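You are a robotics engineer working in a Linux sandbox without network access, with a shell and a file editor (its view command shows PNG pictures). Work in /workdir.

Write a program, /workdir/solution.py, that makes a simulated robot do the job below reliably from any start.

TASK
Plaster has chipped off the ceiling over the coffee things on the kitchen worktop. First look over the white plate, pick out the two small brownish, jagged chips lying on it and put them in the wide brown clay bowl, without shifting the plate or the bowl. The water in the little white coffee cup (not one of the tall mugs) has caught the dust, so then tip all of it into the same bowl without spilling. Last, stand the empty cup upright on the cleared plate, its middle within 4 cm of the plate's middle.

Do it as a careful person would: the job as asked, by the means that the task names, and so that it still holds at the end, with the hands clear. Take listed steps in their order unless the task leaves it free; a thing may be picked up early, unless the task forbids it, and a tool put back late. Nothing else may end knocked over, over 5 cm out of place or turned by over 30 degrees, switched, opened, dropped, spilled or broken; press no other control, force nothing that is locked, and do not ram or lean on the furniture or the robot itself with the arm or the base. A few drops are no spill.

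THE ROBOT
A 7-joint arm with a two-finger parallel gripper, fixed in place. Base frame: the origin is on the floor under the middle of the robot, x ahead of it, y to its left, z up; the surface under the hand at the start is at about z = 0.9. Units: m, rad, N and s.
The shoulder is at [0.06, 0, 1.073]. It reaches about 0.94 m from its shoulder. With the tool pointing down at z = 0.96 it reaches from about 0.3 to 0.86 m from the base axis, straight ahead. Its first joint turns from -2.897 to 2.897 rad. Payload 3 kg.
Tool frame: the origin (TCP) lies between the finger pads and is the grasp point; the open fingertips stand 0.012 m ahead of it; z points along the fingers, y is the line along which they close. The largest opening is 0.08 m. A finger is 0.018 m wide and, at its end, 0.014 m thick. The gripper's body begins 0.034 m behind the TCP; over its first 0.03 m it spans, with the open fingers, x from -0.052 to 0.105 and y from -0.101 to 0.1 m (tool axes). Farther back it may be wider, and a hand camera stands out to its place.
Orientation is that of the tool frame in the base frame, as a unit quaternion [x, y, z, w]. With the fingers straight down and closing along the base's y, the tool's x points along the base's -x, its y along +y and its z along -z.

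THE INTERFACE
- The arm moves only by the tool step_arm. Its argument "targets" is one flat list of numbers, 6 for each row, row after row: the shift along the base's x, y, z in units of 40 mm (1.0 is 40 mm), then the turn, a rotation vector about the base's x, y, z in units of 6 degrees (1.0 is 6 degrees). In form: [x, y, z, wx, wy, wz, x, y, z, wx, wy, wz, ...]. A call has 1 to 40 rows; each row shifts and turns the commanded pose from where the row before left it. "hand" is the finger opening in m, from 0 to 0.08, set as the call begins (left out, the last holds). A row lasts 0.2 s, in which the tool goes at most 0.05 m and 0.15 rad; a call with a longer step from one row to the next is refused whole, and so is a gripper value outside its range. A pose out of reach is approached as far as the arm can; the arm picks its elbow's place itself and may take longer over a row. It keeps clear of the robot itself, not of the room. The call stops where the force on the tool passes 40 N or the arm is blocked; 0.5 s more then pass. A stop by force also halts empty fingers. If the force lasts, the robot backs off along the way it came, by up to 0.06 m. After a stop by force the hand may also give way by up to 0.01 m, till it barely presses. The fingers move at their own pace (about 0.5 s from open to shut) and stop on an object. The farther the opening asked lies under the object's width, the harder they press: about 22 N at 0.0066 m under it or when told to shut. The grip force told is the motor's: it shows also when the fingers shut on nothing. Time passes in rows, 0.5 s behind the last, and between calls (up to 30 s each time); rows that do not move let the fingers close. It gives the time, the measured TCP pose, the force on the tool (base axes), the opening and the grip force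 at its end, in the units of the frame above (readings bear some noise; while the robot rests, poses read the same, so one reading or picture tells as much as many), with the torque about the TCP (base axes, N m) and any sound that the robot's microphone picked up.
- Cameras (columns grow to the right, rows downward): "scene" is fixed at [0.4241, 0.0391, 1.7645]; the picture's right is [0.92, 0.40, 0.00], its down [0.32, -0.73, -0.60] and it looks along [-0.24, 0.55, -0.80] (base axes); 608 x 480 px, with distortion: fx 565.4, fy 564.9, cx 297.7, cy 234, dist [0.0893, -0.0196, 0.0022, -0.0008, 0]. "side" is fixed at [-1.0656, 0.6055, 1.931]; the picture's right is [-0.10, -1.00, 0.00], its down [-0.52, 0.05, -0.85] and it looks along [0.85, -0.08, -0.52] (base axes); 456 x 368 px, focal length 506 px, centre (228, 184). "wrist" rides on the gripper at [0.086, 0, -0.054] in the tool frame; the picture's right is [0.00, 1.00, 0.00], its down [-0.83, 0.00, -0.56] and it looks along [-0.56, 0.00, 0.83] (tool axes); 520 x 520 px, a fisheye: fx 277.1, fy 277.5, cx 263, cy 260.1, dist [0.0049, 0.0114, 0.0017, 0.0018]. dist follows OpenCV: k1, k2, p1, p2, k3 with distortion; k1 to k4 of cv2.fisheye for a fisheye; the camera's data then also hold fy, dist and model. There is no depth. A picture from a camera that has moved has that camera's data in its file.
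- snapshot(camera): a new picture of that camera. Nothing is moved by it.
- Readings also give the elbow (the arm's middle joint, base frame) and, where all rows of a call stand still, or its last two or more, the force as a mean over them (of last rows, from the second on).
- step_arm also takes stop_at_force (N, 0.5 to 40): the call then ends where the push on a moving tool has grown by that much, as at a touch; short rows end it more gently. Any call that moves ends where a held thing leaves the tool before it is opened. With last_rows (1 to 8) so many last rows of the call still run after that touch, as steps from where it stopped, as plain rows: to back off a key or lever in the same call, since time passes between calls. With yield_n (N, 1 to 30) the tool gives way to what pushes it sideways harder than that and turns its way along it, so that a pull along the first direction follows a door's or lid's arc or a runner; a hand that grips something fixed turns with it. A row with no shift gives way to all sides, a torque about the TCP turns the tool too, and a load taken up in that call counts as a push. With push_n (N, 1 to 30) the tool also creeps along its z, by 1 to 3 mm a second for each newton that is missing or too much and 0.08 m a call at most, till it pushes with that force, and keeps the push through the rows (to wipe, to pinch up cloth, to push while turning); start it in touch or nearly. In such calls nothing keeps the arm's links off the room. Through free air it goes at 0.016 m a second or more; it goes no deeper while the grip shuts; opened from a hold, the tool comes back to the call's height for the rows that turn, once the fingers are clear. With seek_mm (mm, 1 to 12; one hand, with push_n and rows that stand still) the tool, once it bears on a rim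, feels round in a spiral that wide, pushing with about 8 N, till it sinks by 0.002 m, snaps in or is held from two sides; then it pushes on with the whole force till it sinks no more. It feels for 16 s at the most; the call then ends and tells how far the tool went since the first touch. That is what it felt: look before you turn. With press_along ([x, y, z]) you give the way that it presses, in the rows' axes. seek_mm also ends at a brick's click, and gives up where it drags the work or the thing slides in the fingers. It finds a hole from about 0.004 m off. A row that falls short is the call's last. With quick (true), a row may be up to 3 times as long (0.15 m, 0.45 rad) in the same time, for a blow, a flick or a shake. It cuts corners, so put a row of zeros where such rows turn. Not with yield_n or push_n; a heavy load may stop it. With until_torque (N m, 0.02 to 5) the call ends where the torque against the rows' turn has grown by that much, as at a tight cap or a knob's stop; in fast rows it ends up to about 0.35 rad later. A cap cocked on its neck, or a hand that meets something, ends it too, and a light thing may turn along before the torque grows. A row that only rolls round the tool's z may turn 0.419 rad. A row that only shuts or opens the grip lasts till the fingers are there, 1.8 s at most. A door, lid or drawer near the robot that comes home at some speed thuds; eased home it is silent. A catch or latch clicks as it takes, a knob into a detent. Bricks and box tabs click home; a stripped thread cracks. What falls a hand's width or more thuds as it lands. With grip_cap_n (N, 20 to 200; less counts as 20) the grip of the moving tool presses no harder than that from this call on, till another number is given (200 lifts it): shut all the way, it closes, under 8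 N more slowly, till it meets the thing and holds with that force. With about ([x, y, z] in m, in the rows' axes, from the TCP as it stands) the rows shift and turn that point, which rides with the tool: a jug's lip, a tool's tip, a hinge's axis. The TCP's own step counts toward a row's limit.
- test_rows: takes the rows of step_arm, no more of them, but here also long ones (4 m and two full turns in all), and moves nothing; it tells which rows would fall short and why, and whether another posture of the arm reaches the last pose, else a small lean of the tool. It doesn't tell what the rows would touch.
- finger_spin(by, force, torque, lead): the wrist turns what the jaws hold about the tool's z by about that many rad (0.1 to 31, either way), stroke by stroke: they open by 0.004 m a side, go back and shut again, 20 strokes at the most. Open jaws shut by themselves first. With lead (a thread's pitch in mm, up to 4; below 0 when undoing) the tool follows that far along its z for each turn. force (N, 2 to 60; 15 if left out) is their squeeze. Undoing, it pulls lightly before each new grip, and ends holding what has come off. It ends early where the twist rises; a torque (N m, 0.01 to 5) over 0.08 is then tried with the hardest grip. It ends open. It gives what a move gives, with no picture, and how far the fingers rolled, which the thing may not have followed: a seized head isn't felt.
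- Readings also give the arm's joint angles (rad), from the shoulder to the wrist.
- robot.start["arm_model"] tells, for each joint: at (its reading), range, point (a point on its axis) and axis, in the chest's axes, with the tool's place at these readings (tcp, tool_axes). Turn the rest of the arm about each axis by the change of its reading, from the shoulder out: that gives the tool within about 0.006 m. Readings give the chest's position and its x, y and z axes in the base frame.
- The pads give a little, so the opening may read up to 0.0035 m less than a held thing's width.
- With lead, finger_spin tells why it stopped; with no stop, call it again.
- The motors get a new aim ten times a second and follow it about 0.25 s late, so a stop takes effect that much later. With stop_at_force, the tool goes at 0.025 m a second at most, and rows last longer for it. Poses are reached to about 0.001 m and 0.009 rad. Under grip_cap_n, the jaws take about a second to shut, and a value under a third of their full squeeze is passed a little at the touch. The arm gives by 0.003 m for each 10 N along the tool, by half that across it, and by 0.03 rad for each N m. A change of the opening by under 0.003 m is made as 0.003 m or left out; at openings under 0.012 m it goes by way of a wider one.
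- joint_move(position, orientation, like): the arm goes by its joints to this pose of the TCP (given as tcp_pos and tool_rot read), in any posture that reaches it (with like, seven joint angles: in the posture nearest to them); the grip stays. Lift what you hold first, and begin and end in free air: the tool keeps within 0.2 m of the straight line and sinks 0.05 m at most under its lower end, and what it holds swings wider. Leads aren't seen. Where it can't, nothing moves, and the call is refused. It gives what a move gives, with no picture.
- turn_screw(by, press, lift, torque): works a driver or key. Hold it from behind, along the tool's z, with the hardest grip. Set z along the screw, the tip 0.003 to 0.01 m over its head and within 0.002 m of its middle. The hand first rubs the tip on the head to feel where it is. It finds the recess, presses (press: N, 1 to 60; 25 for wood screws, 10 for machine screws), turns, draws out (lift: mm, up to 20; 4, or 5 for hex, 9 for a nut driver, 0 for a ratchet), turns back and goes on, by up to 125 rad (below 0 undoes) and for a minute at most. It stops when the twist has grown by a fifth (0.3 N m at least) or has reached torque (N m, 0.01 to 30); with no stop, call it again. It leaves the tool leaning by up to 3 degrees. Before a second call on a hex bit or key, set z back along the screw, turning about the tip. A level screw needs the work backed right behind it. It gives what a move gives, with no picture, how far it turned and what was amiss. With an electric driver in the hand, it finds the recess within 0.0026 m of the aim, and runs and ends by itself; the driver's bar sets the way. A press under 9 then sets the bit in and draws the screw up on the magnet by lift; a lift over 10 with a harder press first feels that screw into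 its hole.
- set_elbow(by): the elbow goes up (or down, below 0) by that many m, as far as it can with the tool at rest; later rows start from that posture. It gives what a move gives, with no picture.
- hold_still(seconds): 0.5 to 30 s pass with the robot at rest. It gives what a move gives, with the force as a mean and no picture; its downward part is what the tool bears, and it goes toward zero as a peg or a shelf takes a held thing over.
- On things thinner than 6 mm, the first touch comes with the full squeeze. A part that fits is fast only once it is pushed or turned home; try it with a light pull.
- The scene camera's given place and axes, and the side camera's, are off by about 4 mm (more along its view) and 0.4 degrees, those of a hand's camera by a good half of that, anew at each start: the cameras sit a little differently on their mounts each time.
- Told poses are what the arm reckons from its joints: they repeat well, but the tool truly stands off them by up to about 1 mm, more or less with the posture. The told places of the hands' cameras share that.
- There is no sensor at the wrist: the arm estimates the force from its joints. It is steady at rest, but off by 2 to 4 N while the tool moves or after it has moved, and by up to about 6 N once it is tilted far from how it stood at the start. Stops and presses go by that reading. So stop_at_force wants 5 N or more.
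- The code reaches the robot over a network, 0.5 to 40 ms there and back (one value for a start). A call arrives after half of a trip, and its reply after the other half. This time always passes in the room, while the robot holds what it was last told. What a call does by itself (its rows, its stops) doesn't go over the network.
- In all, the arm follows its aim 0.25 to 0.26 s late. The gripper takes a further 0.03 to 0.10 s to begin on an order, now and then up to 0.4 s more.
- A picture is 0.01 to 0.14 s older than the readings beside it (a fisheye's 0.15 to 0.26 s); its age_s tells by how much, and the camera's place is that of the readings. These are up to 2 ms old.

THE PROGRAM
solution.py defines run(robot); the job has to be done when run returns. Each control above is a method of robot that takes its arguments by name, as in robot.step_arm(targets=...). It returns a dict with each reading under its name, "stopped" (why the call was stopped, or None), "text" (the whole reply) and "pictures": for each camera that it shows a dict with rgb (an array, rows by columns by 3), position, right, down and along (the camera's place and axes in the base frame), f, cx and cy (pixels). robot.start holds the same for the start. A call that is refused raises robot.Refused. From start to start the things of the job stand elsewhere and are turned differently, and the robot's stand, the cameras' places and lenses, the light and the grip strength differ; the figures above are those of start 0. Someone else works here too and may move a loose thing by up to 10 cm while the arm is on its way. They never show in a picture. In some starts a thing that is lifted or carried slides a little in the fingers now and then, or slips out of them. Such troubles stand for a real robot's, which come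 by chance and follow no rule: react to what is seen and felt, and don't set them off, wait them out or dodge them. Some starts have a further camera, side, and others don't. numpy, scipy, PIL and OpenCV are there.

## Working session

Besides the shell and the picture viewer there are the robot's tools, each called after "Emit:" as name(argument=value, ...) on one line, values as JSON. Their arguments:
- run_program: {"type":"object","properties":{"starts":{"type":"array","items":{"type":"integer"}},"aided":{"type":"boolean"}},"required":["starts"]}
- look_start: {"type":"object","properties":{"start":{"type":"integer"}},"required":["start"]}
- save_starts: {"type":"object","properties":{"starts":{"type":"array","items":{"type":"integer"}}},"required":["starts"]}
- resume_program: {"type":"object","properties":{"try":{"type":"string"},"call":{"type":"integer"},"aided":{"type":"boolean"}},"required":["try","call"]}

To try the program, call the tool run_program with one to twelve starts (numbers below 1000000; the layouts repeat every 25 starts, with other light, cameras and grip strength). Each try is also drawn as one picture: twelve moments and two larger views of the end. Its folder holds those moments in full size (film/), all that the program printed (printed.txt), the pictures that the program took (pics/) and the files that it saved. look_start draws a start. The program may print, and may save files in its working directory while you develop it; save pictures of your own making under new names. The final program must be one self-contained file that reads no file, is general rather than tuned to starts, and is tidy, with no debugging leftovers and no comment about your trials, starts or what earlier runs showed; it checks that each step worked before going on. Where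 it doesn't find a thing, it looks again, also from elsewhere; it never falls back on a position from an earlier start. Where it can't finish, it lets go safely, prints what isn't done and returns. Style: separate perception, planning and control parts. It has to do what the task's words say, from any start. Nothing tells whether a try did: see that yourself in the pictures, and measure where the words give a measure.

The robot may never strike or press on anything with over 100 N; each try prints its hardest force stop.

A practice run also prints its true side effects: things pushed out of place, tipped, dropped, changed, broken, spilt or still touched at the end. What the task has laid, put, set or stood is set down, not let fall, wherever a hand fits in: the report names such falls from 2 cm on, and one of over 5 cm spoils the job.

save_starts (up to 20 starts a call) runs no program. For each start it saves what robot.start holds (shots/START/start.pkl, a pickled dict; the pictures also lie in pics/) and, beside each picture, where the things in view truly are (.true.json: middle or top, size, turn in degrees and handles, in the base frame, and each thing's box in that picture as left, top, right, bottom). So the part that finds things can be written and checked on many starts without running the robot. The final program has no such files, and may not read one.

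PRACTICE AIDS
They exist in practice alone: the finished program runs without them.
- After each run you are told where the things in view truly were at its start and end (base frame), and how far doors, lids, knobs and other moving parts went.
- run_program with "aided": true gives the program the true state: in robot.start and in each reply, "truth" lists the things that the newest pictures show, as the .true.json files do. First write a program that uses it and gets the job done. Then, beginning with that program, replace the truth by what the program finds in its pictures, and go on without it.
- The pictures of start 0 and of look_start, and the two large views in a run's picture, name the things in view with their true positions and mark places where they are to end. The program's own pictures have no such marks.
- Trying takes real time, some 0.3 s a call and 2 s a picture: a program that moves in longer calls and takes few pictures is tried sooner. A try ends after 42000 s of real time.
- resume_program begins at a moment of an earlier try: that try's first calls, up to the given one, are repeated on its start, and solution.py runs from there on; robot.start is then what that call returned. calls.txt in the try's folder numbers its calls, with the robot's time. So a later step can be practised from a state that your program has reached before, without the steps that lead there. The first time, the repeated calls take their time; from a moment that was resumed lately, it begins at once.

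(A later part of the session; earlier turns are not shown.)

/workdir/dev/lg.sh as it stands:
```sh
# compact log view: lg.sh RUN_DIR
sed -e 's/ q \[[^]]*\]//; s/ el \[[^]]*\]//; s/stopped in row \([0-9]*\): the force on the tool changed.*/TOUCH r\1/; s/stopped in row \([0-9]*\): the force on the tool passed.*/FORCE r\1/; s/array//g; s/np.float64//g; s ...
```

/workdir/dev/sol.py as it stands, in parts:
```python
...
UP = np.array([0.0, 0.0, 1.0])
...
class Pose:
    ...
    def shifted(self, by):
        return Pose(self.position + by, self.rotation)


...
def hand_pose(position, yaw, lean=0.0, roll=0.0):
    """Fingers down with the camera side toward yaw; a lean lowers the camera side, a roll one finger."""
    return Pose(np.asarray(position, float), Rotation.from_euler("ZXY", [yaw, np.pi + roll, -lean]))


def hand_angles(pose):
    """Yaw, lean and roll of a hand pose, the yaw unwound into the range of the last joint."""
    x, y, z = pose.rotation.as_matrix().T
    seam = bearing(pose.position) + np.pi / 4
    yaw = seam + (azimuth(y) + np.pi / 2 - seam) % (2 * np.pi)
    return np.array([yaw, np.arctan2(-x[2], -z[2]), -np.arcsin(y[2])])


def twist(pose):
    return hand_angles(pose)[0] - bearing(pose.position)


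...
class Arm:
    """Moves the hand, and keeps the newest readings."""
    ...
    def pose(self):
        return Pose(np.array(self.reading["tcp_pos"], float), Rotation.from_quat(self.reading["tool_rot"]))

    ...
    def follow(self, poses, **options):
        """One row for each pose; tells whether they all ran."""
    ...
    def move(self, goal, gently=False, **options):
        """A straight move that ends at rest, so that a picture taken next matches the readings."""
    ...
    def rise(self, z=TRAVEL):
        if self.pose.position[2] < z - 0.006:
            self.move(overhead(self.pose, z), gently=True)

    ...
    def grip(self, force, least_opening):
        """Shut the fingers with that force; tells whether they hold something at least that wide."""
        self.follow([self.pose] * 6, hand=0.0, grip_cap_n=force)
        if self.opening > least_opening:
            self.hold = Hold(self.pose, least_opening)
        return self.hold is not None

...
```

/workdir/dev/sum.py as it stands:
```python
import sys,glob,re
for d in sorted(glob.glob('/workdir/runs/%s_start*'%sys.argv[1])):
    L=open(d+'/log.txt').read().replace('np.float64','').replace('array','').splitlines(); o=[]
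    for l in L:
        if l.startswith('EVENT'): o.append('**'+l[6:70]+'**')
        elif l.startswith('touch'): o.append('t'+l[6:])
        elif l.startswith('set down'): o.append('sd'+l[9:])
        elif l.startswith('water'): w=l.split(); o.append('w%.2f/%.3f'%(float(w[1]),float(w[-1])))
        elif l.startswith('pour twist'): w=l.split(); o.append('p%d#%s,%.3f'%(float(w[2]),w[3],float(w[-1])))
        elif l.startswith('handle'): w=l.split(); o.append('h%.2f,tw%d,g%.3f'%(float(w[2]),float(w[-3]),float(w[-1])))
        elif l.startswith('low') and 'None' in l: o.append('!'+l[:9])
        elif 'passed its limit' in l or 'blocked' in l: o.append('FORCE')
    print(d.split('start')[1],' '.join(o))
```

View /workdir/v/a.png

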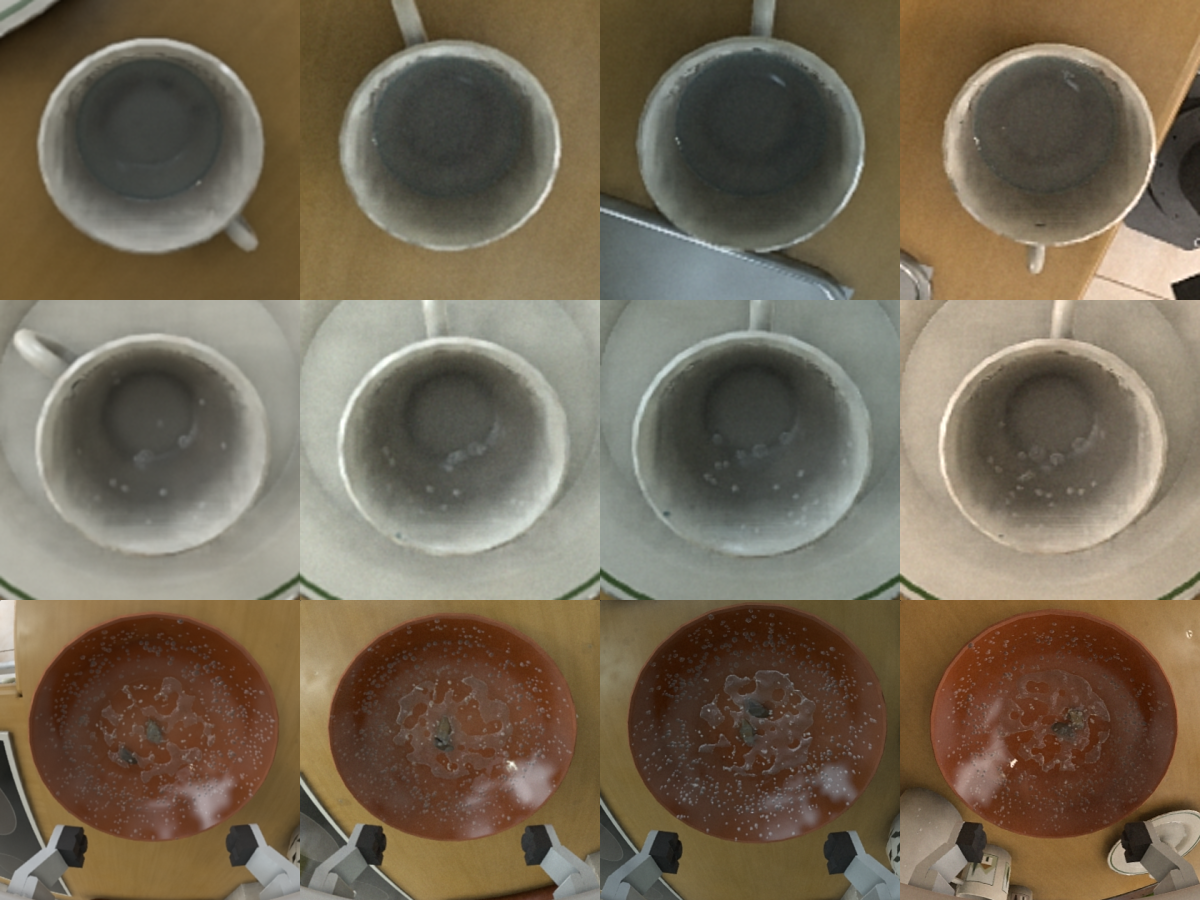

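Emit:
run_program(starts=[401,402,403,404,406,407,408,409,410,411,412,413])

```text
start 401: the program ran to its end; ended at 175 s after 87 calls; force stops 0; side effects: none; picture: runs/018_start401/film.png
truly, at the start (base frame, m): plaster flake middle [0.129, 0.561, 0.91], turned 0.0 degrees; clay bowl middle [0.423, 0.573, 0.931], turned 13.0 degrees; plaster flake middle [0.19, 0.6, 0.91], turned 1.0 degrees; coffee cup middle [-0.014, 0.519, 0.926], turned 162.0 degrees; side plate middle [0.16, 0.58, 0.908], turned 0.0 degrees; cleaning cloth middle [-0.19, 0.629, 0.905], its own corners [[-0.234, 0.575, 0.903], [-0.229, 0.573, 0.905], [-0.227, 0.574, 0.906], [-0.232, 0.577, 0.909]], 27% lying open
truly, at the end (base frame, m): clay bowl middle [0.423, 0.573, 0.931], turned 13.0 degrees; coffee cup middle [0.152, 0.59, 0.934], turned 145.0 degrees; side plate middle [0.161, 0.584, 0.908], turned 1.0 degrees; crock lid middle [0.405, 0.88, 1.086], turned 0.0 degrees; storage crock middle [0.405, 0.88, 0.985], turned 0.0 degrees; mug middle [0.296, 0.858, 0.947], turned 10.0 degrees; oven timer dial middle [0.406, 0.33, 0.785], turned to -0.0 degrees (shut 0.0, open 270.0); jug lid middle [0.58, 0.91, 1.043], turned 0.0 degrees; patterned jug middle [0.565, 0.905, 0.962], turned -160.0 degrees; mug middle [0.225, 0.949, 0.947], turned -20.0 degrees
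truly, parts that move: programme dial turns from 0 (shut) to 300 (open) degrees: 0 at the start, 0 to 0 on the way, 0 at the end; spin speed dial turns from 0 (shut) to 120 (open) degrees: 60 at the start, 60 to 60 on the way, 60 at the end; oven timer dial turns from 0 (shut) to 270 (open) degrees: -0 at the start, -0 to -0 on the way, -0 at the end; half load button slides from 0 (shut) to 4 (open) mm: -0 at the start, -0 to -0 on the way, -0 at the end; washer start button slides from 0 (shut) to 4 (open) mm: -0 at the start, -0 to -0 on the way, -0 at the end; washer power button slides from 0 (shut) to 4 (open) mm: -0 at the start, -0 to -0 on the way, -0 at the end; soap drawer slides from 0 (shut) to 160 (open) mm: 0 at the start, 0 to 0 on the way, 0 at the end

start 402: the program ran to its end; ended at 214 s after 114 calls; force stops 0; side effects: none; picture: runs/018_start402/film.png
truly, at the start (base frame, m): plaster flake middle [0.229, 0.511, 0.91], turned 0.0 degrees; clay bowl middle [0.553, 0.55, 0.931], turned 110.0 degrees; plaster flake middle [0.29, 0.55, 0.91], turned 1.0 degrees; coffee cup middle [0.166, 0.719, 0.926], turned -33.0 degrees; side plate middle [0.26, 0.53, 0.908], turned 0.0 degrees
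truly, at the end (base frame, m): clay bowl middle [0.553, 0.55, 0.931], turned 110.0 degrees; coffee cup middle [0.252, 0.526, 0.934], turned -150.0 degrees; side plate middle [0.259, 0.53, 0.908], turned 0.0 degrees; crock lid middle [0.505, 0.83, 1.086], turned 0.0 degrees; storage crock middle [0.505, 0.83, 0.985], turned 0.0 degrees; mug middle [0.396, 0.808, 0.947], turned 10.0 degrees; jug lid middle [0.68, 0.86, 1.043], turned 0.0 degrees; patterned jug middle [0.665, 0.855, 0.962], turned -160.0 degrees; oven timer dial middle [0.506, 0.28, 0.785], turned to -0.0 degrees (shut 0.0, open 270.0); mug middle [0.325, 0.899, 0.947], turned -20.0 degrees
truly, parts that move: oven timer dial turns from 0 (shut) to 270 (open) degrees: -0 at the start, -0 to -0 on the way, -0 at the end

start 403: the program ran to its end; ended at 170 s after 89 calls; force stops 0; side effects: none; picture: runs/018_start403/film.png
truly, at the start (base frame, m): plaster flake middle [0.229, 0.511, 0.91], turned 0.0 degrees; clay bowl middle [0.541, 0.539, 0.931], turned -7.0 degrees; plaster flake middle [0.29, 0.55, 0.91], turned 1.0 degrees; coffee cup middle [0.073, 0.694, 0.926], turned -49.0 degrees; side plate middle [0.26, 0.53, 0.908], turned 0.0 degrees
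truly, at the end (base frame, m): clay bowl middle [0.541, 0.539, 0.931], turned -7.0 degrees; plaster flake middle [0.515, 0.525, 0.908], turned 61.0 degrees; coffee cup middle [0.252, 0.529, 0.934], turned -170.0 degrees; side plate middle [0.26, 0.53, 0.908], turned 0.0 degrees; crock lid middle [0.505, 0.83, 1.086], turned 0.0 degrees; storage crock middle [0.505, 0.83, 0.985], turned 0.0 degrees; mug middle [0.396, 0.808, 0.947], turned 10.0 degrees; jug lid middle [0.68, 0.86, 1.043], turned 0.0 degrees; patterned jug middle [0.665, 0.855, 0.962], turned -160.0 degrees; oven timer dial middle [0.506, 0.28, 0.785], turned to -0.0 degrees (shut 0.0, open 270.0); mug middle [0.325, 0.899, 0.947], turned -20.0 degrees
truly, parts that move: oven timer dial turns from 0 (shut) to 270 (open) degrees: -0 at the start, -0 to -0 on the way, -0 at the end

start 404: the program ran to its end; ended at 141 s after 86 calls; force stops 0; side effects: cup tipped; spilled 27 ml or g; something was spilt; picture: runs/018_start404/film.png
truly, at the start (base frame, m): plaster flake middle [0.229, 0.461, 0.91], turned 0.0 degrees; clay bowl middle [0.486, 0.443, 0.931], turned -83.0 degrees; plaster flake middle [0.29, 0.5, 0.91], turned 1.0 degrees; coffee cup middle [0.077, 0.473, 0.926], turned 135.0 degrees; side plate middle [0.26, 0.48, 0.908], turned 0.0 degrees
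truly, at the end (base frame, m): plaster flake middle [0.483, 0.447, 0.908], turned -2.0 degrees; clay bowl middle [0.486, 0.443, 0.931], turned -83.0 degrees; plaster flake middle [0.456, 0.43, 0.908], turned 54.0 degrees; coffee cup middle [0.098, 0.51, 0.926], turned 129.0 degrees; side plate middle [0.26, 0.48, 0.908], turned 0.0 degrees; crock lid middle [0.505, 0.78, 1.086], turned 0.0 degrees; mug middle [0.396, 0.758, 0.947], turned 10.0 degrees; storage crock middle [0.505, 0.78, 0.985], turned 0.0 degrees; oven timer dial middle [0.506, 0.23, 0.785], turned to -0.0 degrees (shut 0.0, open 270.0); jug lid middle [0.68, 0.81, 1.043], turned 0.0 degrees; patterned jug middle [0.665, 0.805, 0.962], turned -160.0 degrees; mug middle [0.325, 0.849, 0.947], turned -20.0 degrees
truly, parts that move: oven timer dial turns from 0 (shut) to 270 (open) degrees: -0 at the start, -0 to -0 on the way, -0 at the end; front left hob knob turns from 0 (shut) to 150 (open) degrees: 0 at the start, 0 to 0 on the way, 0 at the end
Stopped: the cup is nowhere to be seen. Not done: emptying the cup and standing it on the plate.

start 406: the program ran to its end; ended at 178 s after 88 calls; force stops 0; side effects: none; picture: runs/018_start406/film.png
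truly, at the start (base frame, m): plaster flake middle [0.129, 0.561, 0.91], turned 0.0 degrees; clay bowl middle [0.438, 0.618, 0.931], turned -99.0 degrees; plaster flake middle [0.19, 0.6, 0.91], turned 1.0 degrees; coffee cup middle [-0.013, 0.516, 0.926], turned 125.0 degrees; side plate middle [0.16, 0.58, 0.908], turned 0.0 degrees
truly, at the end (base frame, m): clay bowl middle [0.438, 0.618, 0.931], turned -99.0 degrees; coffee cup middle [0.158, 0.571, 0.934], turned -112.0 degrees; side plate middle [0.16, 0.58, 0.908], turned 0.0 degrees; storage crock middle [0.405, 0.88, 0.985], turned 0.0 degrees; mug middle [0.296, 0.858, 0.947], turned 10.0 degrees; patterned jug middle [0.565, 0.905, 0.962], turned -160.0 degrees; oven timer dial middle [0.406, 0.33, 0.785], turned to -0.0 degrees (shut 0.0, open 270.0)
truly, parts that move: oven timer dial turns from 0 (shut) to 270 (open) degrees: -0 at the start, -0 to -0 on the way, -0 at the end

start 407: the program ran to its end; ended at 174 s after 100 calls; force stops 0; side effects: cup tipped; spilled 21 ml or g; cup was dropped, not set down; something was spilt; picture: runs/018_start407/film.png
truly, at the start (base frame, m): plaster flake middle [0.179, 0.511, 0.91], turned 0.0 degrees; clay bowl middle [0.429, 0.469, 0.931], turned 81.0 degrees; plaster flake middle [0.24, 0.55, 0.91], turned 1.0 degrees; coffee cup middle [0.042, 0.416, 0.926], turned 18.0 degrees; side plate middle [0.21, 0.53, 0.908], turned 0.0 degrees
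truly, at the end (base frame, m): plaster flake middle [0.424, 0.471, 0.908], turned -11.0 degrees; clay bowl middle [0.429, 0.469, 0.931], turned 81.0 degrees; plaster flake middle [0.44, 0.487, 0.909], turned -6.0 degrees; coffee cup middle [0.117, 0.416, 0.927], turned -66.0 degrees; side plate middle [0.209, 0.53, 0.908], turned 0.0 degrees; oven timer dial middle [0.456, 0.28, 0.785], turned to -0.0 degrees (shut 0.0, open 270.0); mug middle [0.346, 0.808, 0.947], turned 10.0 degrees; crock lid middle [0.455, 0.83, 1.086], turned 0.0 degrees; storage crock middle [0.455, 0.83, 0.985], turned 0.0 degrees; jug lid middle [0.63, 0.86, 1.043], turned 0.0 degrees; patterned jug middle [0.615, 0.855, 0.962], turned -160.0 degrees
truly, parts that move: programme dial turns from 0 (shut) to 300 (open) degrees: 0 at the start, 0 to 0 on the way, 0 at the end; spin speed dial turns from 0 (shut) to 120 (open) degrees: 60 at the start, 60 to 60 on the way, 60 at the end; oven timer dial turns from 0 (shut) to 270 (open) degrees: -0 at the start, -0 to -0 on the way, -0 at the end; soap drawer slides from 0 (shut) to 160 (open) mm: 0 at the start, 0 to 0 on the way, 0 at the end; front left hob knob turns from 0 (shut) to 150 (open) degrees: 0 at the start, 0 to 0 on the way, 0 at the end
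Stopped: the cup is nowhere to be seen. Not done: emptying the cup and standing it on the plate.

start 408: the program ran to its end; ended at 171 s after 87 calls; force stops 0; side effects: none; picture: runs/018_start408/film.png
truly, at the start (base frame, m): plaster flake middle [0.229, 0.561, 0.91], turned 0.0 degrees; clay bowl middle [0.545, 0.536, 0.931], turned -106.0 degrees; plaster flake middle [0.29, 0.6, 0.91], turned 1.0 degrees; coffee cup middle [0.177, 0.76, 0.926], turned 108.0 degrees; side plate middle [0.26, 0.58, 0.908], turned 0.0 degrees
truly, at the end (base frame, m): clay bowl middle [0.545, 0.536, 0.931], turned -106.0 degrees; plaster flake middle [0.538, 0.524, 0.909], turned 18.0 degrees; coffee cup middle [0.254, 0.573, 0.934], turned -127.0 degrees; side plate middle [0.26, 0.58, 0.908], turned 0.0 degrees; oven timer dial middle [0.506, 0.33, 0.785], turned to -0.0 degrees (shut 0.0, open 270.0); crock lid middle [0.505, 0.88, 1.086], turned 0.0 degrees; storage crock middle [0.505, 0.88, 0.985], turned 0.0 degrees; mug middle [0.396, 0.858, 0.947], turned 10.0 degrees; jug lid middle [0.68, 0.91, 1.043], turned 0.0 degrees; patterned jug middle [0.665, 0.905, 0.962], turned -160.0 degrees
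truly, parts that move: programme dial turns from 0 (shut) to 300 (open) degrees: 0 at the start, 0 to 0 on the way, 0 at the end; spin speed dial turns from 0 (shut) to 120 (open) degrees: 60 at the start, 60 to 60 on the way, 60 at the end; oven timer dial turns from 0 (shut) to 270 (open) degrees: -0 at the start, -0 to -0 on the way, -0 at the end

start 409: the program ran to its end; ended at 167 s after 87 calls; force stops 0; side effects: none; picture: runs/018_start409/film.png
truly, at the start (base frame, m): plaster flake middle [0.179, 0.561, 0.91], turned 0.0 degrees; clay bowl middle [0.447, 0.519, 0.931], turned -96.0 degrees; plaster flake middle [0.24, 0.6, 0.91], turned 1.0 degrees; coffee cup middle [0.178, 0.744, 0.926], turned -109.0 degrees; side plate middle [0.21, 0.58, 0.908], turned 0.0 degrees
truly, at the end (base frame, m): plaster flake middle [0.445, 0.522, 0.908], turned -13.0 degrees; clay bowl middle [0.447, 0.519, 0.931], turned -96.0 degrees; plaster flake middle [0.418, 0.503, 0.908], turned 42.0 degrees; coffee cup middle [0.197, 0.58, 0.934], turned -171.0 degrees; side plate middle [0.21, 0.58, 0.908], turned 0.0 degrees; oven timer dial middle [0.456, 0.33, 0.785], turned to -0.0 degrees (shut 0.0, open 270.0); crock lid middle [0.455, 0.88, 1.086], turned 0.0 degrees; storage crock middle [0.455, 0.88, 0.985], turned 0.0 degrees; mug middle [0.346, 0.858, 0.947], turned 10.0 degrees; jug lid middle [0.63, 0.91, 1.043], turned 0.0 degrees; patterned jug middle [0.615, 0.905, 0.962], turned -160.0 degrees
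truly, parts that move: programme dial turns from 0 (shut) to 300 (open) degrees: 0 at the start, 0 to 0 on the way, 0 at the end; spin speed dial turns from 0 (shut) to 120 (open) degrees: 60 at the start, 60 to 60 on the way, 60 at the end; oven timer dial turns from 0 (shut) to 270 (open) degrees: -0 at the start, -0 to -0 on the way, -0 at the end; half load button slides from 0 (shut) to 4 (open) mm: -0 at the start, -0 to -0 on the way, -0 at the end; washer start button slides from 0 (shut) to 4 (open) mm: -0 at the start, -0 to -0 on the way, -0 at the end

start 410: the program ran to its end; ended at 161 s after 88 calls; force stops 0; side effects: none; picture: runs/018_start410/film.png
truly, at the start (base frame, m): plaster flake middle [0.229, 0.511, 0.91], turned 0.0 degrees; clay bowl middle [0.526, 0.535, 0.931], turned -148.0 degrees; plaster flake middle [0.29, 0.55, 0.91], turned 1.0 degrees; coffee cup middle [0.067, 0.649, 0.926], turned -120.0 degrees; side plate middle [0.26, 0.53, 0.908], turned 0.0 degrees; cleaning cloth middle [-0.09, 0.579, 0.905], its own corners [[-0.134, 0.525, 0.903], [-0.129, 0.523, 0.905], [-0.127, 0.524, 0.906], [-0.132, 0.527, 0.909]], 27% lying open
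truly, at the end (base frame, m): plaster flake middle [0.525, 0.539, 0.908], turned -16.0 degrees; clay bowl middle [0.526, 0.535, 0.931], turned -148.0 degrees; plaster flake middle [0.506, 0.515, 0.908], turned 29.0 degrees; coffee cup middle [0.253, 0.53, 0.934], turned -170.0 degrees; side plate middle [0.26, 0.53, 0.908], turned 0.0 degrees; crock lid middle [0.505, 0.83, 1.086], turned 0.0 degrees; storage crock middle [0.505, 0.83, 0.985], turned 0.0 degrees; mug middle [0.396, 0.808, 0.947], turned 10.0 degrees; jug lid middle [0.68, 0.86, 1.043], turned 0.0 degrees; oven timer dial middle [0.506, 0.28, 0.785], turned to -0.0 degrees (shut 0.0, open 270.0); patterned jug middle [0.665, 0.855, 0.962], turned -160.0 degrees; mug middle [0.325, 0.899, 0.947], turned -20.0 degrees
truly, parts that move: programme dial turns from 0 (shut) to 300 (open) degrees: 0 at the start, 0 to 0 on the way, 0 at the end; spin speed dial turns from 0 (shut) to 120 (open) degrees: 60 at the start, 60 to 60 on the way, 60 at the end; oven timer dial turns from 0 (shut) to 270 (open) degrees: -0 at the start, -0 to -0 on the way, -0 at the end; half load button slides from 0 (shut) to 4 (open) mm: -0 at the start, -0 to -0 on the way, -0 at the end; washer start button slides from 0 (shut) to 4 (open) mm: -0 at the start, -0 to -0 on the way, -0 at the end

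start 411: the program ran to its end; ended at 161 s after 87 calls; force stops 0; side effects: none; picture: runs/018_start411/film.png
truly, at the start (base frame, m): plaster flake middle [0.229, 0.561, 0.91], turned 0.0 degrees; clay bowl middle [0.488, 0.574, 0.931], turned -92.0 degrees; plaster flake middle [0.29, 0.6, 0.91], turned 1.0 degrees; coffee cup middle [0.07, 0.478, 0.926], turned -107.0 degrees; side plate middle [0.26, 0.58, 0.908], turned 0.0 degrees
truly, at the end (base frame, m): clay bowl middle [0.488, 0.574, 0.931], turned -92.0 degrees; coffee cup middle [0.251, 0.581, 0.934], turned -165.0 degrees; side plate middle [0.261, 0.582, 0.908], turned 0.0 degrees; crock lid middle [0.505, 0.88, 1.086], turned 0.0 degrees; storage crock middle [0.505, 0.88, 0.985], turned 0.0 degrees; mug middle [0.396, 0.858, 0.947], turned 10.0 degrees; oven timer dial middle [0.506, 0.33, 0.785], turned to -0.0 degrees (shut 0.0, open 270.0); jug lid middle [0.68, 0.91, 1.043], turned 0.0 degrees; patterned jug middle [0.665, 0.905, 0.962], turned -160.0 degrees; mug middle [0.325, 0.949, 0.947], turned -20.0 degrees
truly, parts that move: programme dial turns from 0 (shut) to 300 (open) degrees: 0 at the start, 0 to 0 on the way, 0 at the end; spin speed dial turns from 0 (shut) to 120 (open) degrees: 60 at the start, 60 to 60 on the way, 60 at the end; oven timer dial turns from 0 (shut) to 270 (open) degrees: -0 at the start, -0 to -0 on the way, -0 at the end; soap drawer slides from 0 (shut) to 160 (open) mm: 0 at the start, 0 to 0 on the way, 0 at the end

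start 412: the program ran to its end; ended at 222 s after 113 calls; force stops 0; side effects: flake broken; picture: runs/018_start412/film.png
truly, at the start (base frame, m): plaster flake middle [0.179, 0.511, 0.91], turned 0.0 degrees; clay bowl middle [0.458, 0.619, 0.931], turned -104.0 degrees; plaster flake middle [0.24, 0.55, 0.91], turned 1.0 degrees; coffee cup middle [0.025, 0.545, 0.926], turned -49.0 degrees; side plate middle [0.21, 0.53, 0.908], turned 0.0 degrees
truly, at the end (base frame, m): clay bowl middle [0.458, 0.619, 0.931], turned -104.0 degrees; plaster flake middle [13.901, 7.999, -59.997], turned 26.0 degrees; coffee cup middle [0.199, 0.528, 0.935], turned -174.0 degrees; side plate middle [0.21, 0.53, 0.908], turned 0.0 degrees; crock lid middle [0.455, 0.83, 1.086], turned 0.0 degrees; storage crock middle [0.455, 0.83, 0.985], turned 0.0 degrees; mug middle [0.346, 0.808, 0.947], turned 10.0 degrees; jug lid middle [0.63, 0.86, 1.043], turned 0.0 degrees; patterned jug middle [0.615, 0.855, 0.962], turned -160.0 degrees; mug middle [0.275, 0.899, 0.947], turned -20.0 degrees; mug middle [0.175, 0.881, 0.947], turned 80.0 degrees; oven timer dial middle [0.456, 0.28, 0.785], turned to -0.0 degrees (shut 0.0, open 270.0)
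truly, parts that move: oven timer dial turns from 0 (shut) to 270 (open) degrees: -0 at the start, -0 to -0 on the way, -0 at the end

start 413: the program ran to its end; ended at 161 s after 89 calls; force stops 0; side effects: none; picture: runs/018_start413/film.png
truly, at the start (base frame, m): plaster flake middle [0.179, 0.461, 0.91], turned 0.0 degrees; clay bowl middle [0.485, 0.503, 0.931], turned 161.0 degrees; plaster flake middle [0.24, 0.5, 0.91], turned 1.0 degrees; coffee cup middle [0.031, 0.585, 0.926], turned -155.0 degrees; side plate middle [0.21, 0.48, 0.908], turned 0.0 degrees; cleaning cloth middle [-0.14, 0.529, 0.905], its own corners [[-0.184, 0.475, 0.903], [-0.179, 0.473, 0.905], [-0.177, 0.474, 0.906], [-0.182, 0.477, 0.909]], 27% lying open
truly, at the end (base frame, m): plaster flake middle [0.481, 0.506, 0.908], turned -3.0 degrees; clay bowl middle [0.485, 0.503, 0.931], turned 162.0 degrees; plaster flake middle [0.491, 0.486, 0.908], turned 51.0 degrees; coffee cup middle [0.204, 0.481, 0.934], turned -174.0 degrees; side plate middle [0.211, 0.481, 0.908], turned 0.0 degrees; crock lid middle [0.455, 0.78, 1.086], turned 0.0 degrees; storage crock middle [0.455, 0.78, 0.985], turned 0.0 degrees; mug middle [0.346, 0.758, 0.947], turned 10.0 degrees; jug lid middle [0.63, 0.81, 1.043], turned 0.0 degrees; patterned jug middle [0.615, 0.805, 0.962], turned -160.0 degrees; oven timer dial middle [0.456, 0.23, 0.785], turned to -0.0 degrees (shut 0.0, open 270.0); mug middle [0.275, 0.849, 0.947], turned -20.0 degrees
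truly, parts that move: programme dial turns from 0 (shut) to 300 (open) degrees: 0 at the start, 0 to 0 on the way, 0 at the end; spin speed dial turns from 0 (shut) to 120 (open) degrees: 60 at the start, 60 to 60 on the way, 60 at the end; oven timer dial turns from 0 (shut) to 270 (open) degrees: -0 at the start, -0 to -0 on the way, -0 at the end
```

```bash
cd /workdir; python3 dev/sum.py 018
```

```text
401 t-0.0 t-0.4 w0.09/0.179 h0.13,tw115,g0.036 p91#0,0.011 sd-0.3 w0.00/0.002
402 t0.9 **chip slipped [0.3696 0.5253 0.9913]** t1.2 **chip missed** t1.0 t0.7 w0.22/0.218 h0.27,tw220,g0.031 p91#0,0.011 sd0.2 w0.00/0.001
403 t0.5 t0.3 w0.59/0.258 h0.17,tw215,g0.036 p91#0,0.011 sd0.2 w0.00/0.000
404 t0.7 t1.3 w0.12/0.178 h0.25,tw100,g0.036 **cup slipped**
406 t1.5 t0.7 w0.10/0.183 h0.27,tw335,g0.036 p91#0,0.011 sd-0.3 w0.00/0.002
407 t0.7 t0.4 **chip missed** t-0.3 w0.38/0.213 h0.25,tw280,g0.036 **cup slipped**
408 t0.6 **chip slipped [0.5434 0.5357 0.9604]** t0.2 w0.20/0.189 h0.30,tw340,g0.051 p91#0,0.011 sd0.5 w0.00/0.001
409 t0.9 t0.1 w0.07/0.175 h0.33,tw175,g0.036 p80#0,0.011 sd0.2 w0.03/0.006
410 t1.1 t1.4 w0.39/0.227 h0.29,tw145,g0.036 p91#0,0.011 sd-0.6 w0.00/0.000
411 t0.1 t-0.1 w0.19/0.210 h0.23,tw154,g0.036 p91#0,0.011 sd-0.7 w0.00/0.001
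412 t0.9 t1.0 **stray [0.1342 0.3983] []** **stray [0.0397 0.4804] []** w0.37/0.192 h0.26,tw220,g0.036 p91#0,0.011 sd2.8 w0.01/0.006
413 t0.8 t0.6 w0.41/0.203 h0.34,tw115,g0.036 p91#0,0.011 sd-0.5 w0.00/0.001
```

```bash
cd /workdir
for s in 404 407; do sh dev/lg.sh runs/018_start$s | grep -A14 '^handle' | cut -c1-170; done; echo; sh dev/lg.sh runs/018_start412 | grep -A9 '^chip' | grep -v '^measure' | cut -c1-170;  sh dev/lg.sh runs/018_start412 | grep '^in bowl'; cat runs/018_start404/calls.txt | sed -n '62,72p' | cut -c1-160
```

```text
handle 136.0 0.2468 grasp [187.1106  12.      -0.    ] twist 100.0 gap 0.0362
  rows 6 [0.0838, 0.4663, 1.0298] err [ 0.3  0.7 -0.2] F [-0.5, -2.3, -0.1] w 0.0799 0.0 
measure cup 0.69 [0.0829 0.4657] 0.0312 1.0
  rows 4 [0.0834, 0.4653, 0.9788] err [-0.1 -0.3 -0.2] F [0.3, -0.7, -0.1] w 0.0799 0.1 
measure cup 0.48 [0.0823 0.4657] 0.031 0.77
low check (([0.0823, 0.4657]), (0.0309)) [0.0835 0.4656 0.939 ]
  rows 16 [0.0837, 0.4653, 0.9393] err [ 0.2 -0.3  0.3] F [0.2, -0.9, -0.5] w 0.0799 0.0 
  rows 6 [0.0837, 0.4653, 0.9392] err [ 0.   0.  -0.1] F [-0.2, -0.8, -0.9] w 0.06 27.8 
  rows 9 [0.0832, 0.4655, 1.0232] err [-0.5  0.2 -6.8] F [0.4, -1.3, -2.6] w 0.036 0.1 stopped in row 6: the held thing left the tool; the commanded pose is now the measu
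EVENT cup slipped
  rows 3 [0.0834, 0.4654, 1.0237] err [ 0.2 -0.1  0.5] F [1.3, -0.5, -2.2] w 0.0799 0.0 
  rows 3 [0.0836, 0.4654, 1.0293] err [ 0.2  0.  -0.7] F [0.9, -0.7, -1.4] w 0.0799 0.1 
  rows 6 [0.1306, 0.4807, 1.0296] err [-0.1  0.2 -0.4] F [1.4, -2.9, 0.0] w 0.0799 0.1 
measure cup 0.15 [0.0656 0.3323] 0.0311 0.29
  rows 11 [0.2213, 0.3871, 1.0302] err [-0.5 -0.5  0.6] F [1.3, -1.6, -1.1] w 0.0799 0.1 
handle 18.0 0.2493 grasp [373.9325  12.      -0.    ] twist 280.0 gap 0.0362
  rows 36 [0.0314, 0.413, 1.0302] err [-0.2 -0.   0.2] F [1.1, 1.0, -0.7] w 0.08 0.1 
measure cup 0.45 [0.0322 0.4112] 0.0319 1.0
  rows 4 [0.032, 0.4127, 0.9792] err [ 0.4 -0.3  0.2] F [0.0, -0.2, -1.0] w 0.08 0.0 
measure cup 0.38 [0.0327 0.4106] 0.0324 0.93
low check (([0.0327, 0.4106]), (0.0324)) [0.0316 0.413  0.939 ]
  rows 16 [0.0312, 0.4129, 0.9392] err [-0.4 -0.1  0.2] F [0.8, -0.2, 0.6] w 0.08 0.1 
  rows 6 [0.0312, 0.4128, 0.9392] err [ 0.  -0.1  0. ] F [0.8, -0.4, 0.7] w 0.0582 28.1 
  rows 9 [0.0319, 0.4129, 1.0296] err [ 0.7  0.1 -0.4] F [0.3, 0.1, -0.2] w 0.0582 27.9 
  rows 31 [0.1709, 0.4417, 1.0295] err [-46.4  -9.5  -0.3] F [1.3, 0.5, 1.6] w 0.0 19.7 stopped in row 20: the held thing left the tool; the commanded pose is now the mea
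EVENT cup slipped
  rows 3 [0.1709, 0.4415, 1.0294] err [ 0.  -0.2 -0.1] F [1.3, 0.3, 1.7] w 0.08 0.1 
  rows 8 [0.0201, 0.4596, 1.0299] err [-0.1 -0.2 -0.1] F [0.6, -0.1, 1.6] w 0.08 0.1 
measure cup 0.28 [0.0966 0.4145] 0.0311 0.58
  rows 5 [0.0841, 0.4631, 1.0298] err [ 0.4  0.3 -0.2] F [0.8, -0.5, 1.6] w 0.08 0.1 

chip [0.1814 0.5085] twist 120.0375 angles [196.572  -0.125   0.075] open 0.0240 z 0.9201 gap 0.0339
  rows 5 [0.1816, 0.508, 1.0303] err [-0.   0.2  0.3] F [0.1, -0.3, -1.7] w 0.0242 0.1 
  rows 5 [0.1816, 0.5082, 0.9593] err [-0.   0.4 -0.8] F [0.7, -0.3, 0.5] w 0.0242 0.1 
  rows 20 [0.1818, 0.5076, 0.921] err [ 0.2 -0.2  4.9] F [-0.7, -0.4, 1.0] w 0.0242 0.8 TOUCH r19
touch 0.9
  rows 6 [0.1818, 0.5076, 0.9211] err [0.  0.  0.1] F [-0.8, 0.1, 0.5] w 0.0062 21.4 
  rows 7 [0.1817, 0.5075, 0.991] err [-0.1 -0.1 -0. ] F [-0.3, 0.8, -1.8] w 0.0062 21.2 
release [0.4562 0.6196 0.931 ] [197.4052  -0.      -0.    ]
  rows 12 [0.4556, 0.6191, 0.991] err [-0.6 -0.5 -0. ] F [0.3, -0.1, -1.3] w 0.0062 20.6 
--
chip [0.2433 0.549 ] twist 125.0034 angles [196.5403  -0.      -0.    ] open 0.0218 z 0.92 gap 0.0340
  rows 3 [0.243, 0.5495, 1.0296] err [-0.3  0.5 -0.4] F [1.1, -0.6, -1.7] w 0.022 0.0 
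  rows 5 [0.2432, 0.5484, 0.96] err [-0.1 -0.6 -0. ] F [0.1, 1.0, -0.5] w 0.022 0.1 
  rows 20 [0.2434, 0.55, 0.921] err [0.1 1.  5. ] F [-0.8, 0.6, 0.0] w 0.022 0.1 TOUCH r19
touch 1.0
  rows 6 [0.2435, 0.5499, 0.9207] err [ 0.1 -0.1 -0.3] F [0.4, 1.3, 0.3] w 0.0077 20.7 
  rows 7 [0.243, 0.5496, 0.991] err [-0.5 -0.3 -0. ] F [0.3, 2.4, -1.6] w 0.0077 21.2 
release [0.4623 0.6009 0.931 ] [196.1989   0.      -0.    ]
  rows 10 [0.4619, 0.6007, 0.9908] err [-0.4 -0.2 -0.2] F [0.0, 0.2, -3.1] w 0.0077 20.5 
in bowl 0 on plate [([0.1814, 0.5085]), ([0.2432, 0.5491])]
in bowl 1 on plate [([0.2433, 0.549 ])]
in bowl 1 on plate []
62 100.6 s step_arm
63 102.2 s step_arm
64 103.7 s step_arm
65 104.9 s step_arm
66 106.6 s step_arm
67 106.7 s snapshot
68 106.7 s snapshot
69 107.2 s snapshot
70 107.7 s snapshot
71 110.9 s step_arm
72 114.6 s step_arm
```

```bash
cd /workdir; for d in runs/017_start* runs/018_start*; do echo -n "${d##*start} "; sh dev/lg.sh $d | grep -A12 '^handle' | awk '/^handle/{printf "h %s yaw %s | ", $2, $5} /rows/ && / w 0.0[56]/{match($0,/w [0-9.]+ [0-9.]+/); printf "%s; ", substr($0,RSTART+2,RLENGTH-2)}'; sh dev/lg.sh $d | grep -A3 '^touch' | awk '/rows 7/{match($0,/w [0-9.]+ [0-9.]+/); printf " c %s", substr($0,RSTART+2,RLENGTH-2)}'; echo; done; grep -c . runs/018_start407/calls.txt; sed -n '70,84p' runs/018_start407/calls.txt | tr '\n' ';'
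```

```text
300 h 84.0 yaw [393.9413 | 0.0602 27.1; 0.0602 27.2; 0.0602 26.8; 0.0602 27.2;  c 0.0148 16.6 c 0.0049 16.7
305 h 34.0 yaw [385.6191 | 0.0594 30.8; 0.0594 30.5; 0.0592 30.1; 0.0592 29.8;  c 0.0148 19.6 c 0.0038 19.3
316 h 16.0 yaw [381.8906 | 0.0581 27.7; 0.0581 28.0; 0.0581 28.3; 0.0581 27.3;  c 0.0145 19.7 c 0.0042 33.8
324 h 150.0 yaw [155.5975 | 0.0582 30.0; 0.0582 30.4; 0.0582 29.9; 0.0582 29.9;  c 0.0022 22.7 c 0.0147 18.5
401 h 164.0 yaw [212.1354 | 0.0603 24.8; 0.0603 24.8; 0.0603 25.3; 0.0603 24.3;  c 0.0147 18.2 c 0.0042 21.3
402 h 324.0 yaw [302.3471 | 0.0597 25.0; 0.0597 25.1; 0.0597 25.0; 0.0597 25.2;  c 0.0144 20.4 c 0.0186 18.9 c 0.0049 21.8
403 h 310.0 yaw [304.4738 | 0.0588 30.3; 0.0588 30.1; 0.0588 30.5; 0.0588 30.2;  c 0.0148 19.3 c 0.0033 21.9
404 h 136.0 yaw [187.1106 | 0.06 27.8;  c 0.0146 20.7 c 0.0043 21.2
406 h 124.0 yaw [432.5551 | 0.0599 28.2; 0.0599 28.9; 0.0599 28.6; 0.0599 28.7;  c 0.0144 17.5 c 0.0037 22.4
407 h 18.0 yaw [373.9325 | 0.0582 28.1; 0.0582 27.9;  c 0.015 16.5 c 0.0046 17.2
408 h 108.0 yaw [420.9182 | 0.0598 25.8; 0.0598 26.0; 0.0598 26.0; 0.0598 25.2;  c 0.0146 21.2 c 0.0153 16.8
409 h 250.0000 yaw [255.5369 | 0.0578 24.4; 0.0578 24.1; 0.0578 24.5; 0.0578 25.1;  c 0.0149 17.5 c 0.0044 21.6
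410 h 239.9999 yaw [234.0833 | 0.0585 32.3; 0.0585 32.2; 0.0585 31.9; 0.0585 32.2;  c 0.0146 19.2 c 0.0134 18.3
411 h 252.0 yaw [243.3997 | 0.0595 32.3; 0.0595 32.1; 0.0595 31.8; 0.0595 31.8;  c 0.0147 19.1 c 0.004 19.7
412 h 310.0 yaw [314.2766 | 0.0579 20.5; 0.0579 20.9; 0.0579 21.0; 0.0579 20.9;  c 0.0062 21.2 c 0.0077 21.2
413 h 204.0 yaw [207.1655 | 0.0575 24.9; 0.0575 25.2; 0.0575 24.1; 0.0575 24.5;  c 0.0146 17.2 c 0.0038 21.7
100
70 123.3 s step_arm;71 125.2 s step_arm;72 127.6 s step_arm;73 132.8 s step_arm;74 134.3 s step_arm;75 136.5 s step_arm;76 136.6 s snapshot;77 138.2 s step_arm;78 138.2 s snapshot;79 138.3 s snapshot;80 139.9 s step_arm;81 139.9 s snapshot;82 140.0 s snapshot;83 140.5 s snapshot;84 141.0 s snapshot;
```

View /workdir/runs/018_start404/film.png

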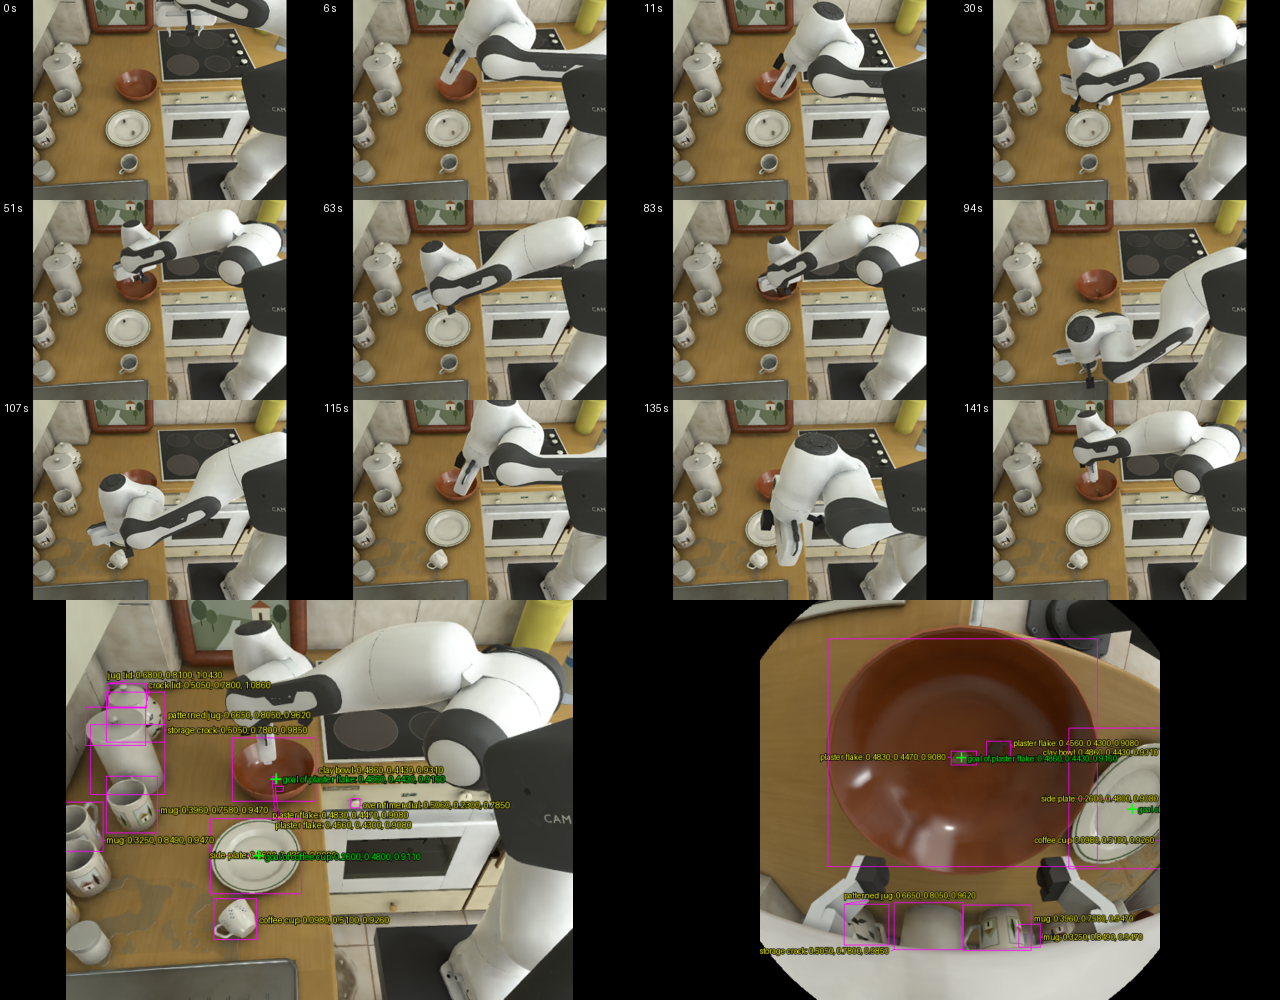

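```bash
cd /workdir; cat > dev/p7.py <<'E'

def run(robot):
    arm = Arm(robot); out = []
    st = lambda tag: out.append(f"{tag} t{arm.reading['time']:.1f} z{arm.pose.position[2]:.3f} w{arm.opening:.4f} g{arm.reading['gripper_force']} {(arm.reading['stopped'] or '')[:22]}")
    if DEEPER:
        arm.follow([arm.pose.shifted(-UP * d) for d in np.linspace(0, DEEPER, 5)])
    arm.grip(FORCE, 0.05); st('grip')
    start = arm.pose
    try:
        arm.rise(); st('rise')
        here = arm.pose; yaw, lean, _ = hand_angles(here); sign = 1 if twist(here) < 3.5 else -1
        far = hand_pose(here.position + [0.186, 0.038, 0], yaw + sign * 2.2, lean)
        for k in range(2):
            arm.move(far, gently=True); st('far')
            arm.move(here, gently=True); st('back')
    except Slipped:
        st('SLIP')
    print(FORCE, DEEPER, '; '.join(out))
E
mk(){ (cat dev/sol.py; echo "FORCE, DEEPER = $1, $2"; cat dev/p7.py) > solution.py; }; mk 200 0
```

```text
(no output)
```

Emit:
resume_program(try="018_start404", call=62, aided=true)

```text
start 404: the program ran to its end; ended at 104 s after 2 calls; force stops 0; side effects: cup tipped; spilled 26 ml or g; something was spilt; picture: runs/019_start404/film.png
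truly, at the start (base frame, m): plaster flake middle [0.229, 0.461, 0.91], turned 0.0 degrees; clay bowl middle [0.486, 0.443, 0.931], turned -83.0 degrees; plaster flake middle [0.29, 0.5, 0.91], turned 1.0 degrees; coffee cup middle [0.077, 0.473, 0.926], turned 135.0 degrees; side plate middle [0.26, 0.48, 0.908], turned 0.0 degrees
truly, at the end (base frame, m): plaster flake middle [0.483, 0.447, 0.908], turned -2.0 degrees; clay bowl middle [0.486, 0.443, 0.931], turned -83.0 degrees; plaster flake middle [0.456, 0.43, 0.908], turned 54.0 degrees; coffee cup middle [0.098, 0.416, 0.935], turned 163.0 degrees; side plate middle [0.26, 0.48, 0.908], turned 0.0 degrees; cleaning cloth middle [-0.09, 0.529, 0.905], its own corners [[-0.134, 0.475, 0.903], [-0.129, 0.473, 0.905], [-0.127, 0.474, 0.906], [-0.132, 0.477, 0.909]], 27% lying open; cream pot middle [0.075, 0.765, 0.933], turned 0.0 degrees; mug middle [0.225, 0.831, 0.947], turned 80.0 degrees; mug middle [0.119, 0.853, 0.947], turned 170.0 degrees; mug middle [0.396, 0.758, 0.947], turned 10.0 degrees; cinnamon jar middle [0.06, 0.885, 0.944], turned 0.0 degrees
truly, parts that move: oven timer dial turns from 0 (shut) to 270 (open) degrees: -0 at the start, -0 to -0 on the way, -0 at the end
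200 0 grip t102.3 z0.939 w0.0600 g35.0 ; SLIP t104.0 z1.025 w0.0000 g27.2 stopped in row 7: the
```

Emit:
resume_program(try="018_start407", call=70, aided=true)

```text
start 407: the program ran to its end; ended at 132 s after 3 calls; force stops 0; side effects: cup tipped; spilled 25 ml or g; something was spilt; picture: runs/020_start407/film.png
truly, at the start (base frame, m): plaster flake middle [0.179, 0.511, 0.91], turned 0.0 degrees; clay bowl middle [0.429, 0.469, 0.931], turned 81.0 degrees; plaster flake middle [0.24, 0.55, 0.91], turned 1.0 degrees; coffee cup middle [0.042, 0.416, 0.926], turned 18.0 degrees; side plate middle [0.21, 0.53, 0.908], turned 0.0 degrees
truly, at the end (base frame, m): plaster flake middle [0.424, 0.471, 0.908], turned -11.0 degrees; clay bowl middle [0.429, 0.469, 0.931], turned 81.0 degrees; plaster flake middle [0.44, 0.487, 0.909], turned -6.0 degrees; coffee cup middle [0.1, 0.408, 0.926], turned -61.0 degrees; side plate middle [0.209, 0.531, 0.908], turned 1.0 degrees; programme dial middle [0.04, 0.412, 0.763], turned to 0.0 degrees (shut 0.0, open 300.0); spin speed dial middle [-0.06, 0.412, 0.755], turned to 60.0 degrees (shut 0.0, open 120.0); cleaning cloth middle [-0.14, 0.579, 0.905], its own corners [[-0.184, 0.525, 0.903], [-0.179, 0.523, 0.905], [-0.177, 0.524, 0.906], [-0.182, 0.527, 0.909]], 27% lying open; mug middle [0.346, 0.808, 0.947], turned 10.0 degrees; oven timer dial middle [0.456, 0.28, 0.785], turned to -0.0 degrees (shut 0.0, open 270.0); cream pot middle [0.025, 0.815, 0.933], turned 0.0 degrees; mug middle [0.175, 0.881, 0.947], turned 80.0 degrees
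truly, parts that move: programme dial turns from 0 (shut) to 300 (open) degrees: 0 at the start, 0 to 0 on the way, 0 at the end; spin speed dial turns from 0 (shut) to 120 (open) degrees: 60 at the start, 60 to 60 on the way, 60 at the end; oven timer dial turns from 0 (shut) to 270 (open) degrees: -0 at the start, -0 to -0 on the way, -0 at the end; soap drawer slides from 0 (shut) to 160 (open) mm: 0 at the start, 0 to 0 on the way, 0 at the end
200 0 grip t125.2 z0.939 w0.0582 g27.5 ; rise t127.6 z1.030 w0.0582 g28.2 ; SLIP t132.2 z1.030 w0.0000 g19.8 stopped in row 21: the
```

```bash
cd /workdir; (cat dev/sol.py; echo "FORCE, DEEPER = 200, 0.010"; cat dev/p7.py) > solution.py
```

```text
(no output)
```

Emit:
resume_program(try="018_start404", call=62, aided=true)

```text
start 404: the program ran to its end; ended at 136 s after 8 calls; force stops 0; side effects: cup is still touched; picture: runs/021_start404/film.png
truly, at the start (base frame, m): plaster flake middle [0.229, 0.461, 0.91], turned 0.0 degrees; clay bowl middle [0.486, 0.443, 0.931], turned -83.0 degrees; plaster flake middle [0.29, 0.5, 0.91], turned 1.0 degrees; coffee cup middle [0.077, 0.473, 0.926], turned 135.0 degrees; side plate middle [0.26, 0.48, 0.908], turned 0.0 degrees
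truly, at the end (base frame, m): plaster flake middle [0.483, 0.447, 0.908], turned -2.0 degrees; clay bowl middle [0.486, 0.443, 0.931], turned -83.0 degrees; plaster flake middle [0.456, 0.43, 0.908], turned 54.0 degrees; coffee cup middle [0.077, 0.473, 1.018], turned 135.0 degrees; side plate middle [0.26, 0.48, 0.908], turned 0.0 degrees; cleaning cloth middle [-0.09, 0.529, 0.905], its own corners [[-0.134, 0.475, 0.903], [-0.129, 0.473, 0.905], [-0.127, 0.474, 0.906], [-0.132, 0.477, 0.909]], 27% lying open; cream pot middle [0.075, 0.765, 0.933], turned 0.0 degrees; mug middle [0.225, 0.831, 0.947], turned 80.0 degrees; mug middle [0.119, 0.853, 0.947], turned 170.0 degrees; mug middle [0.396, 0.758, 0.947], turned 10.0 degrees; cinnamon jar middle [0.06, 0.885, 0.944], turned 0.0 degrees
truly, parts that move: oven timer dial turns from 0 (shut) to 270 (open) degrees: -0 at the start, -0 to -0 on the way, -0 at the end
200 0.01 grip t103.8 z0.939 w0.0600 g34.4 ; rise t107.3 z1.030 w0.0600 g34.4 ; far t114.5 z1.030 w0.0600 g34.5 ; back t121.6 z1.030 w0.0600 g34.2 ; far t128.6 z1.030 w0.0600 g35.1 ; back t135.5 z1.030 w0.0600 g34.4
```

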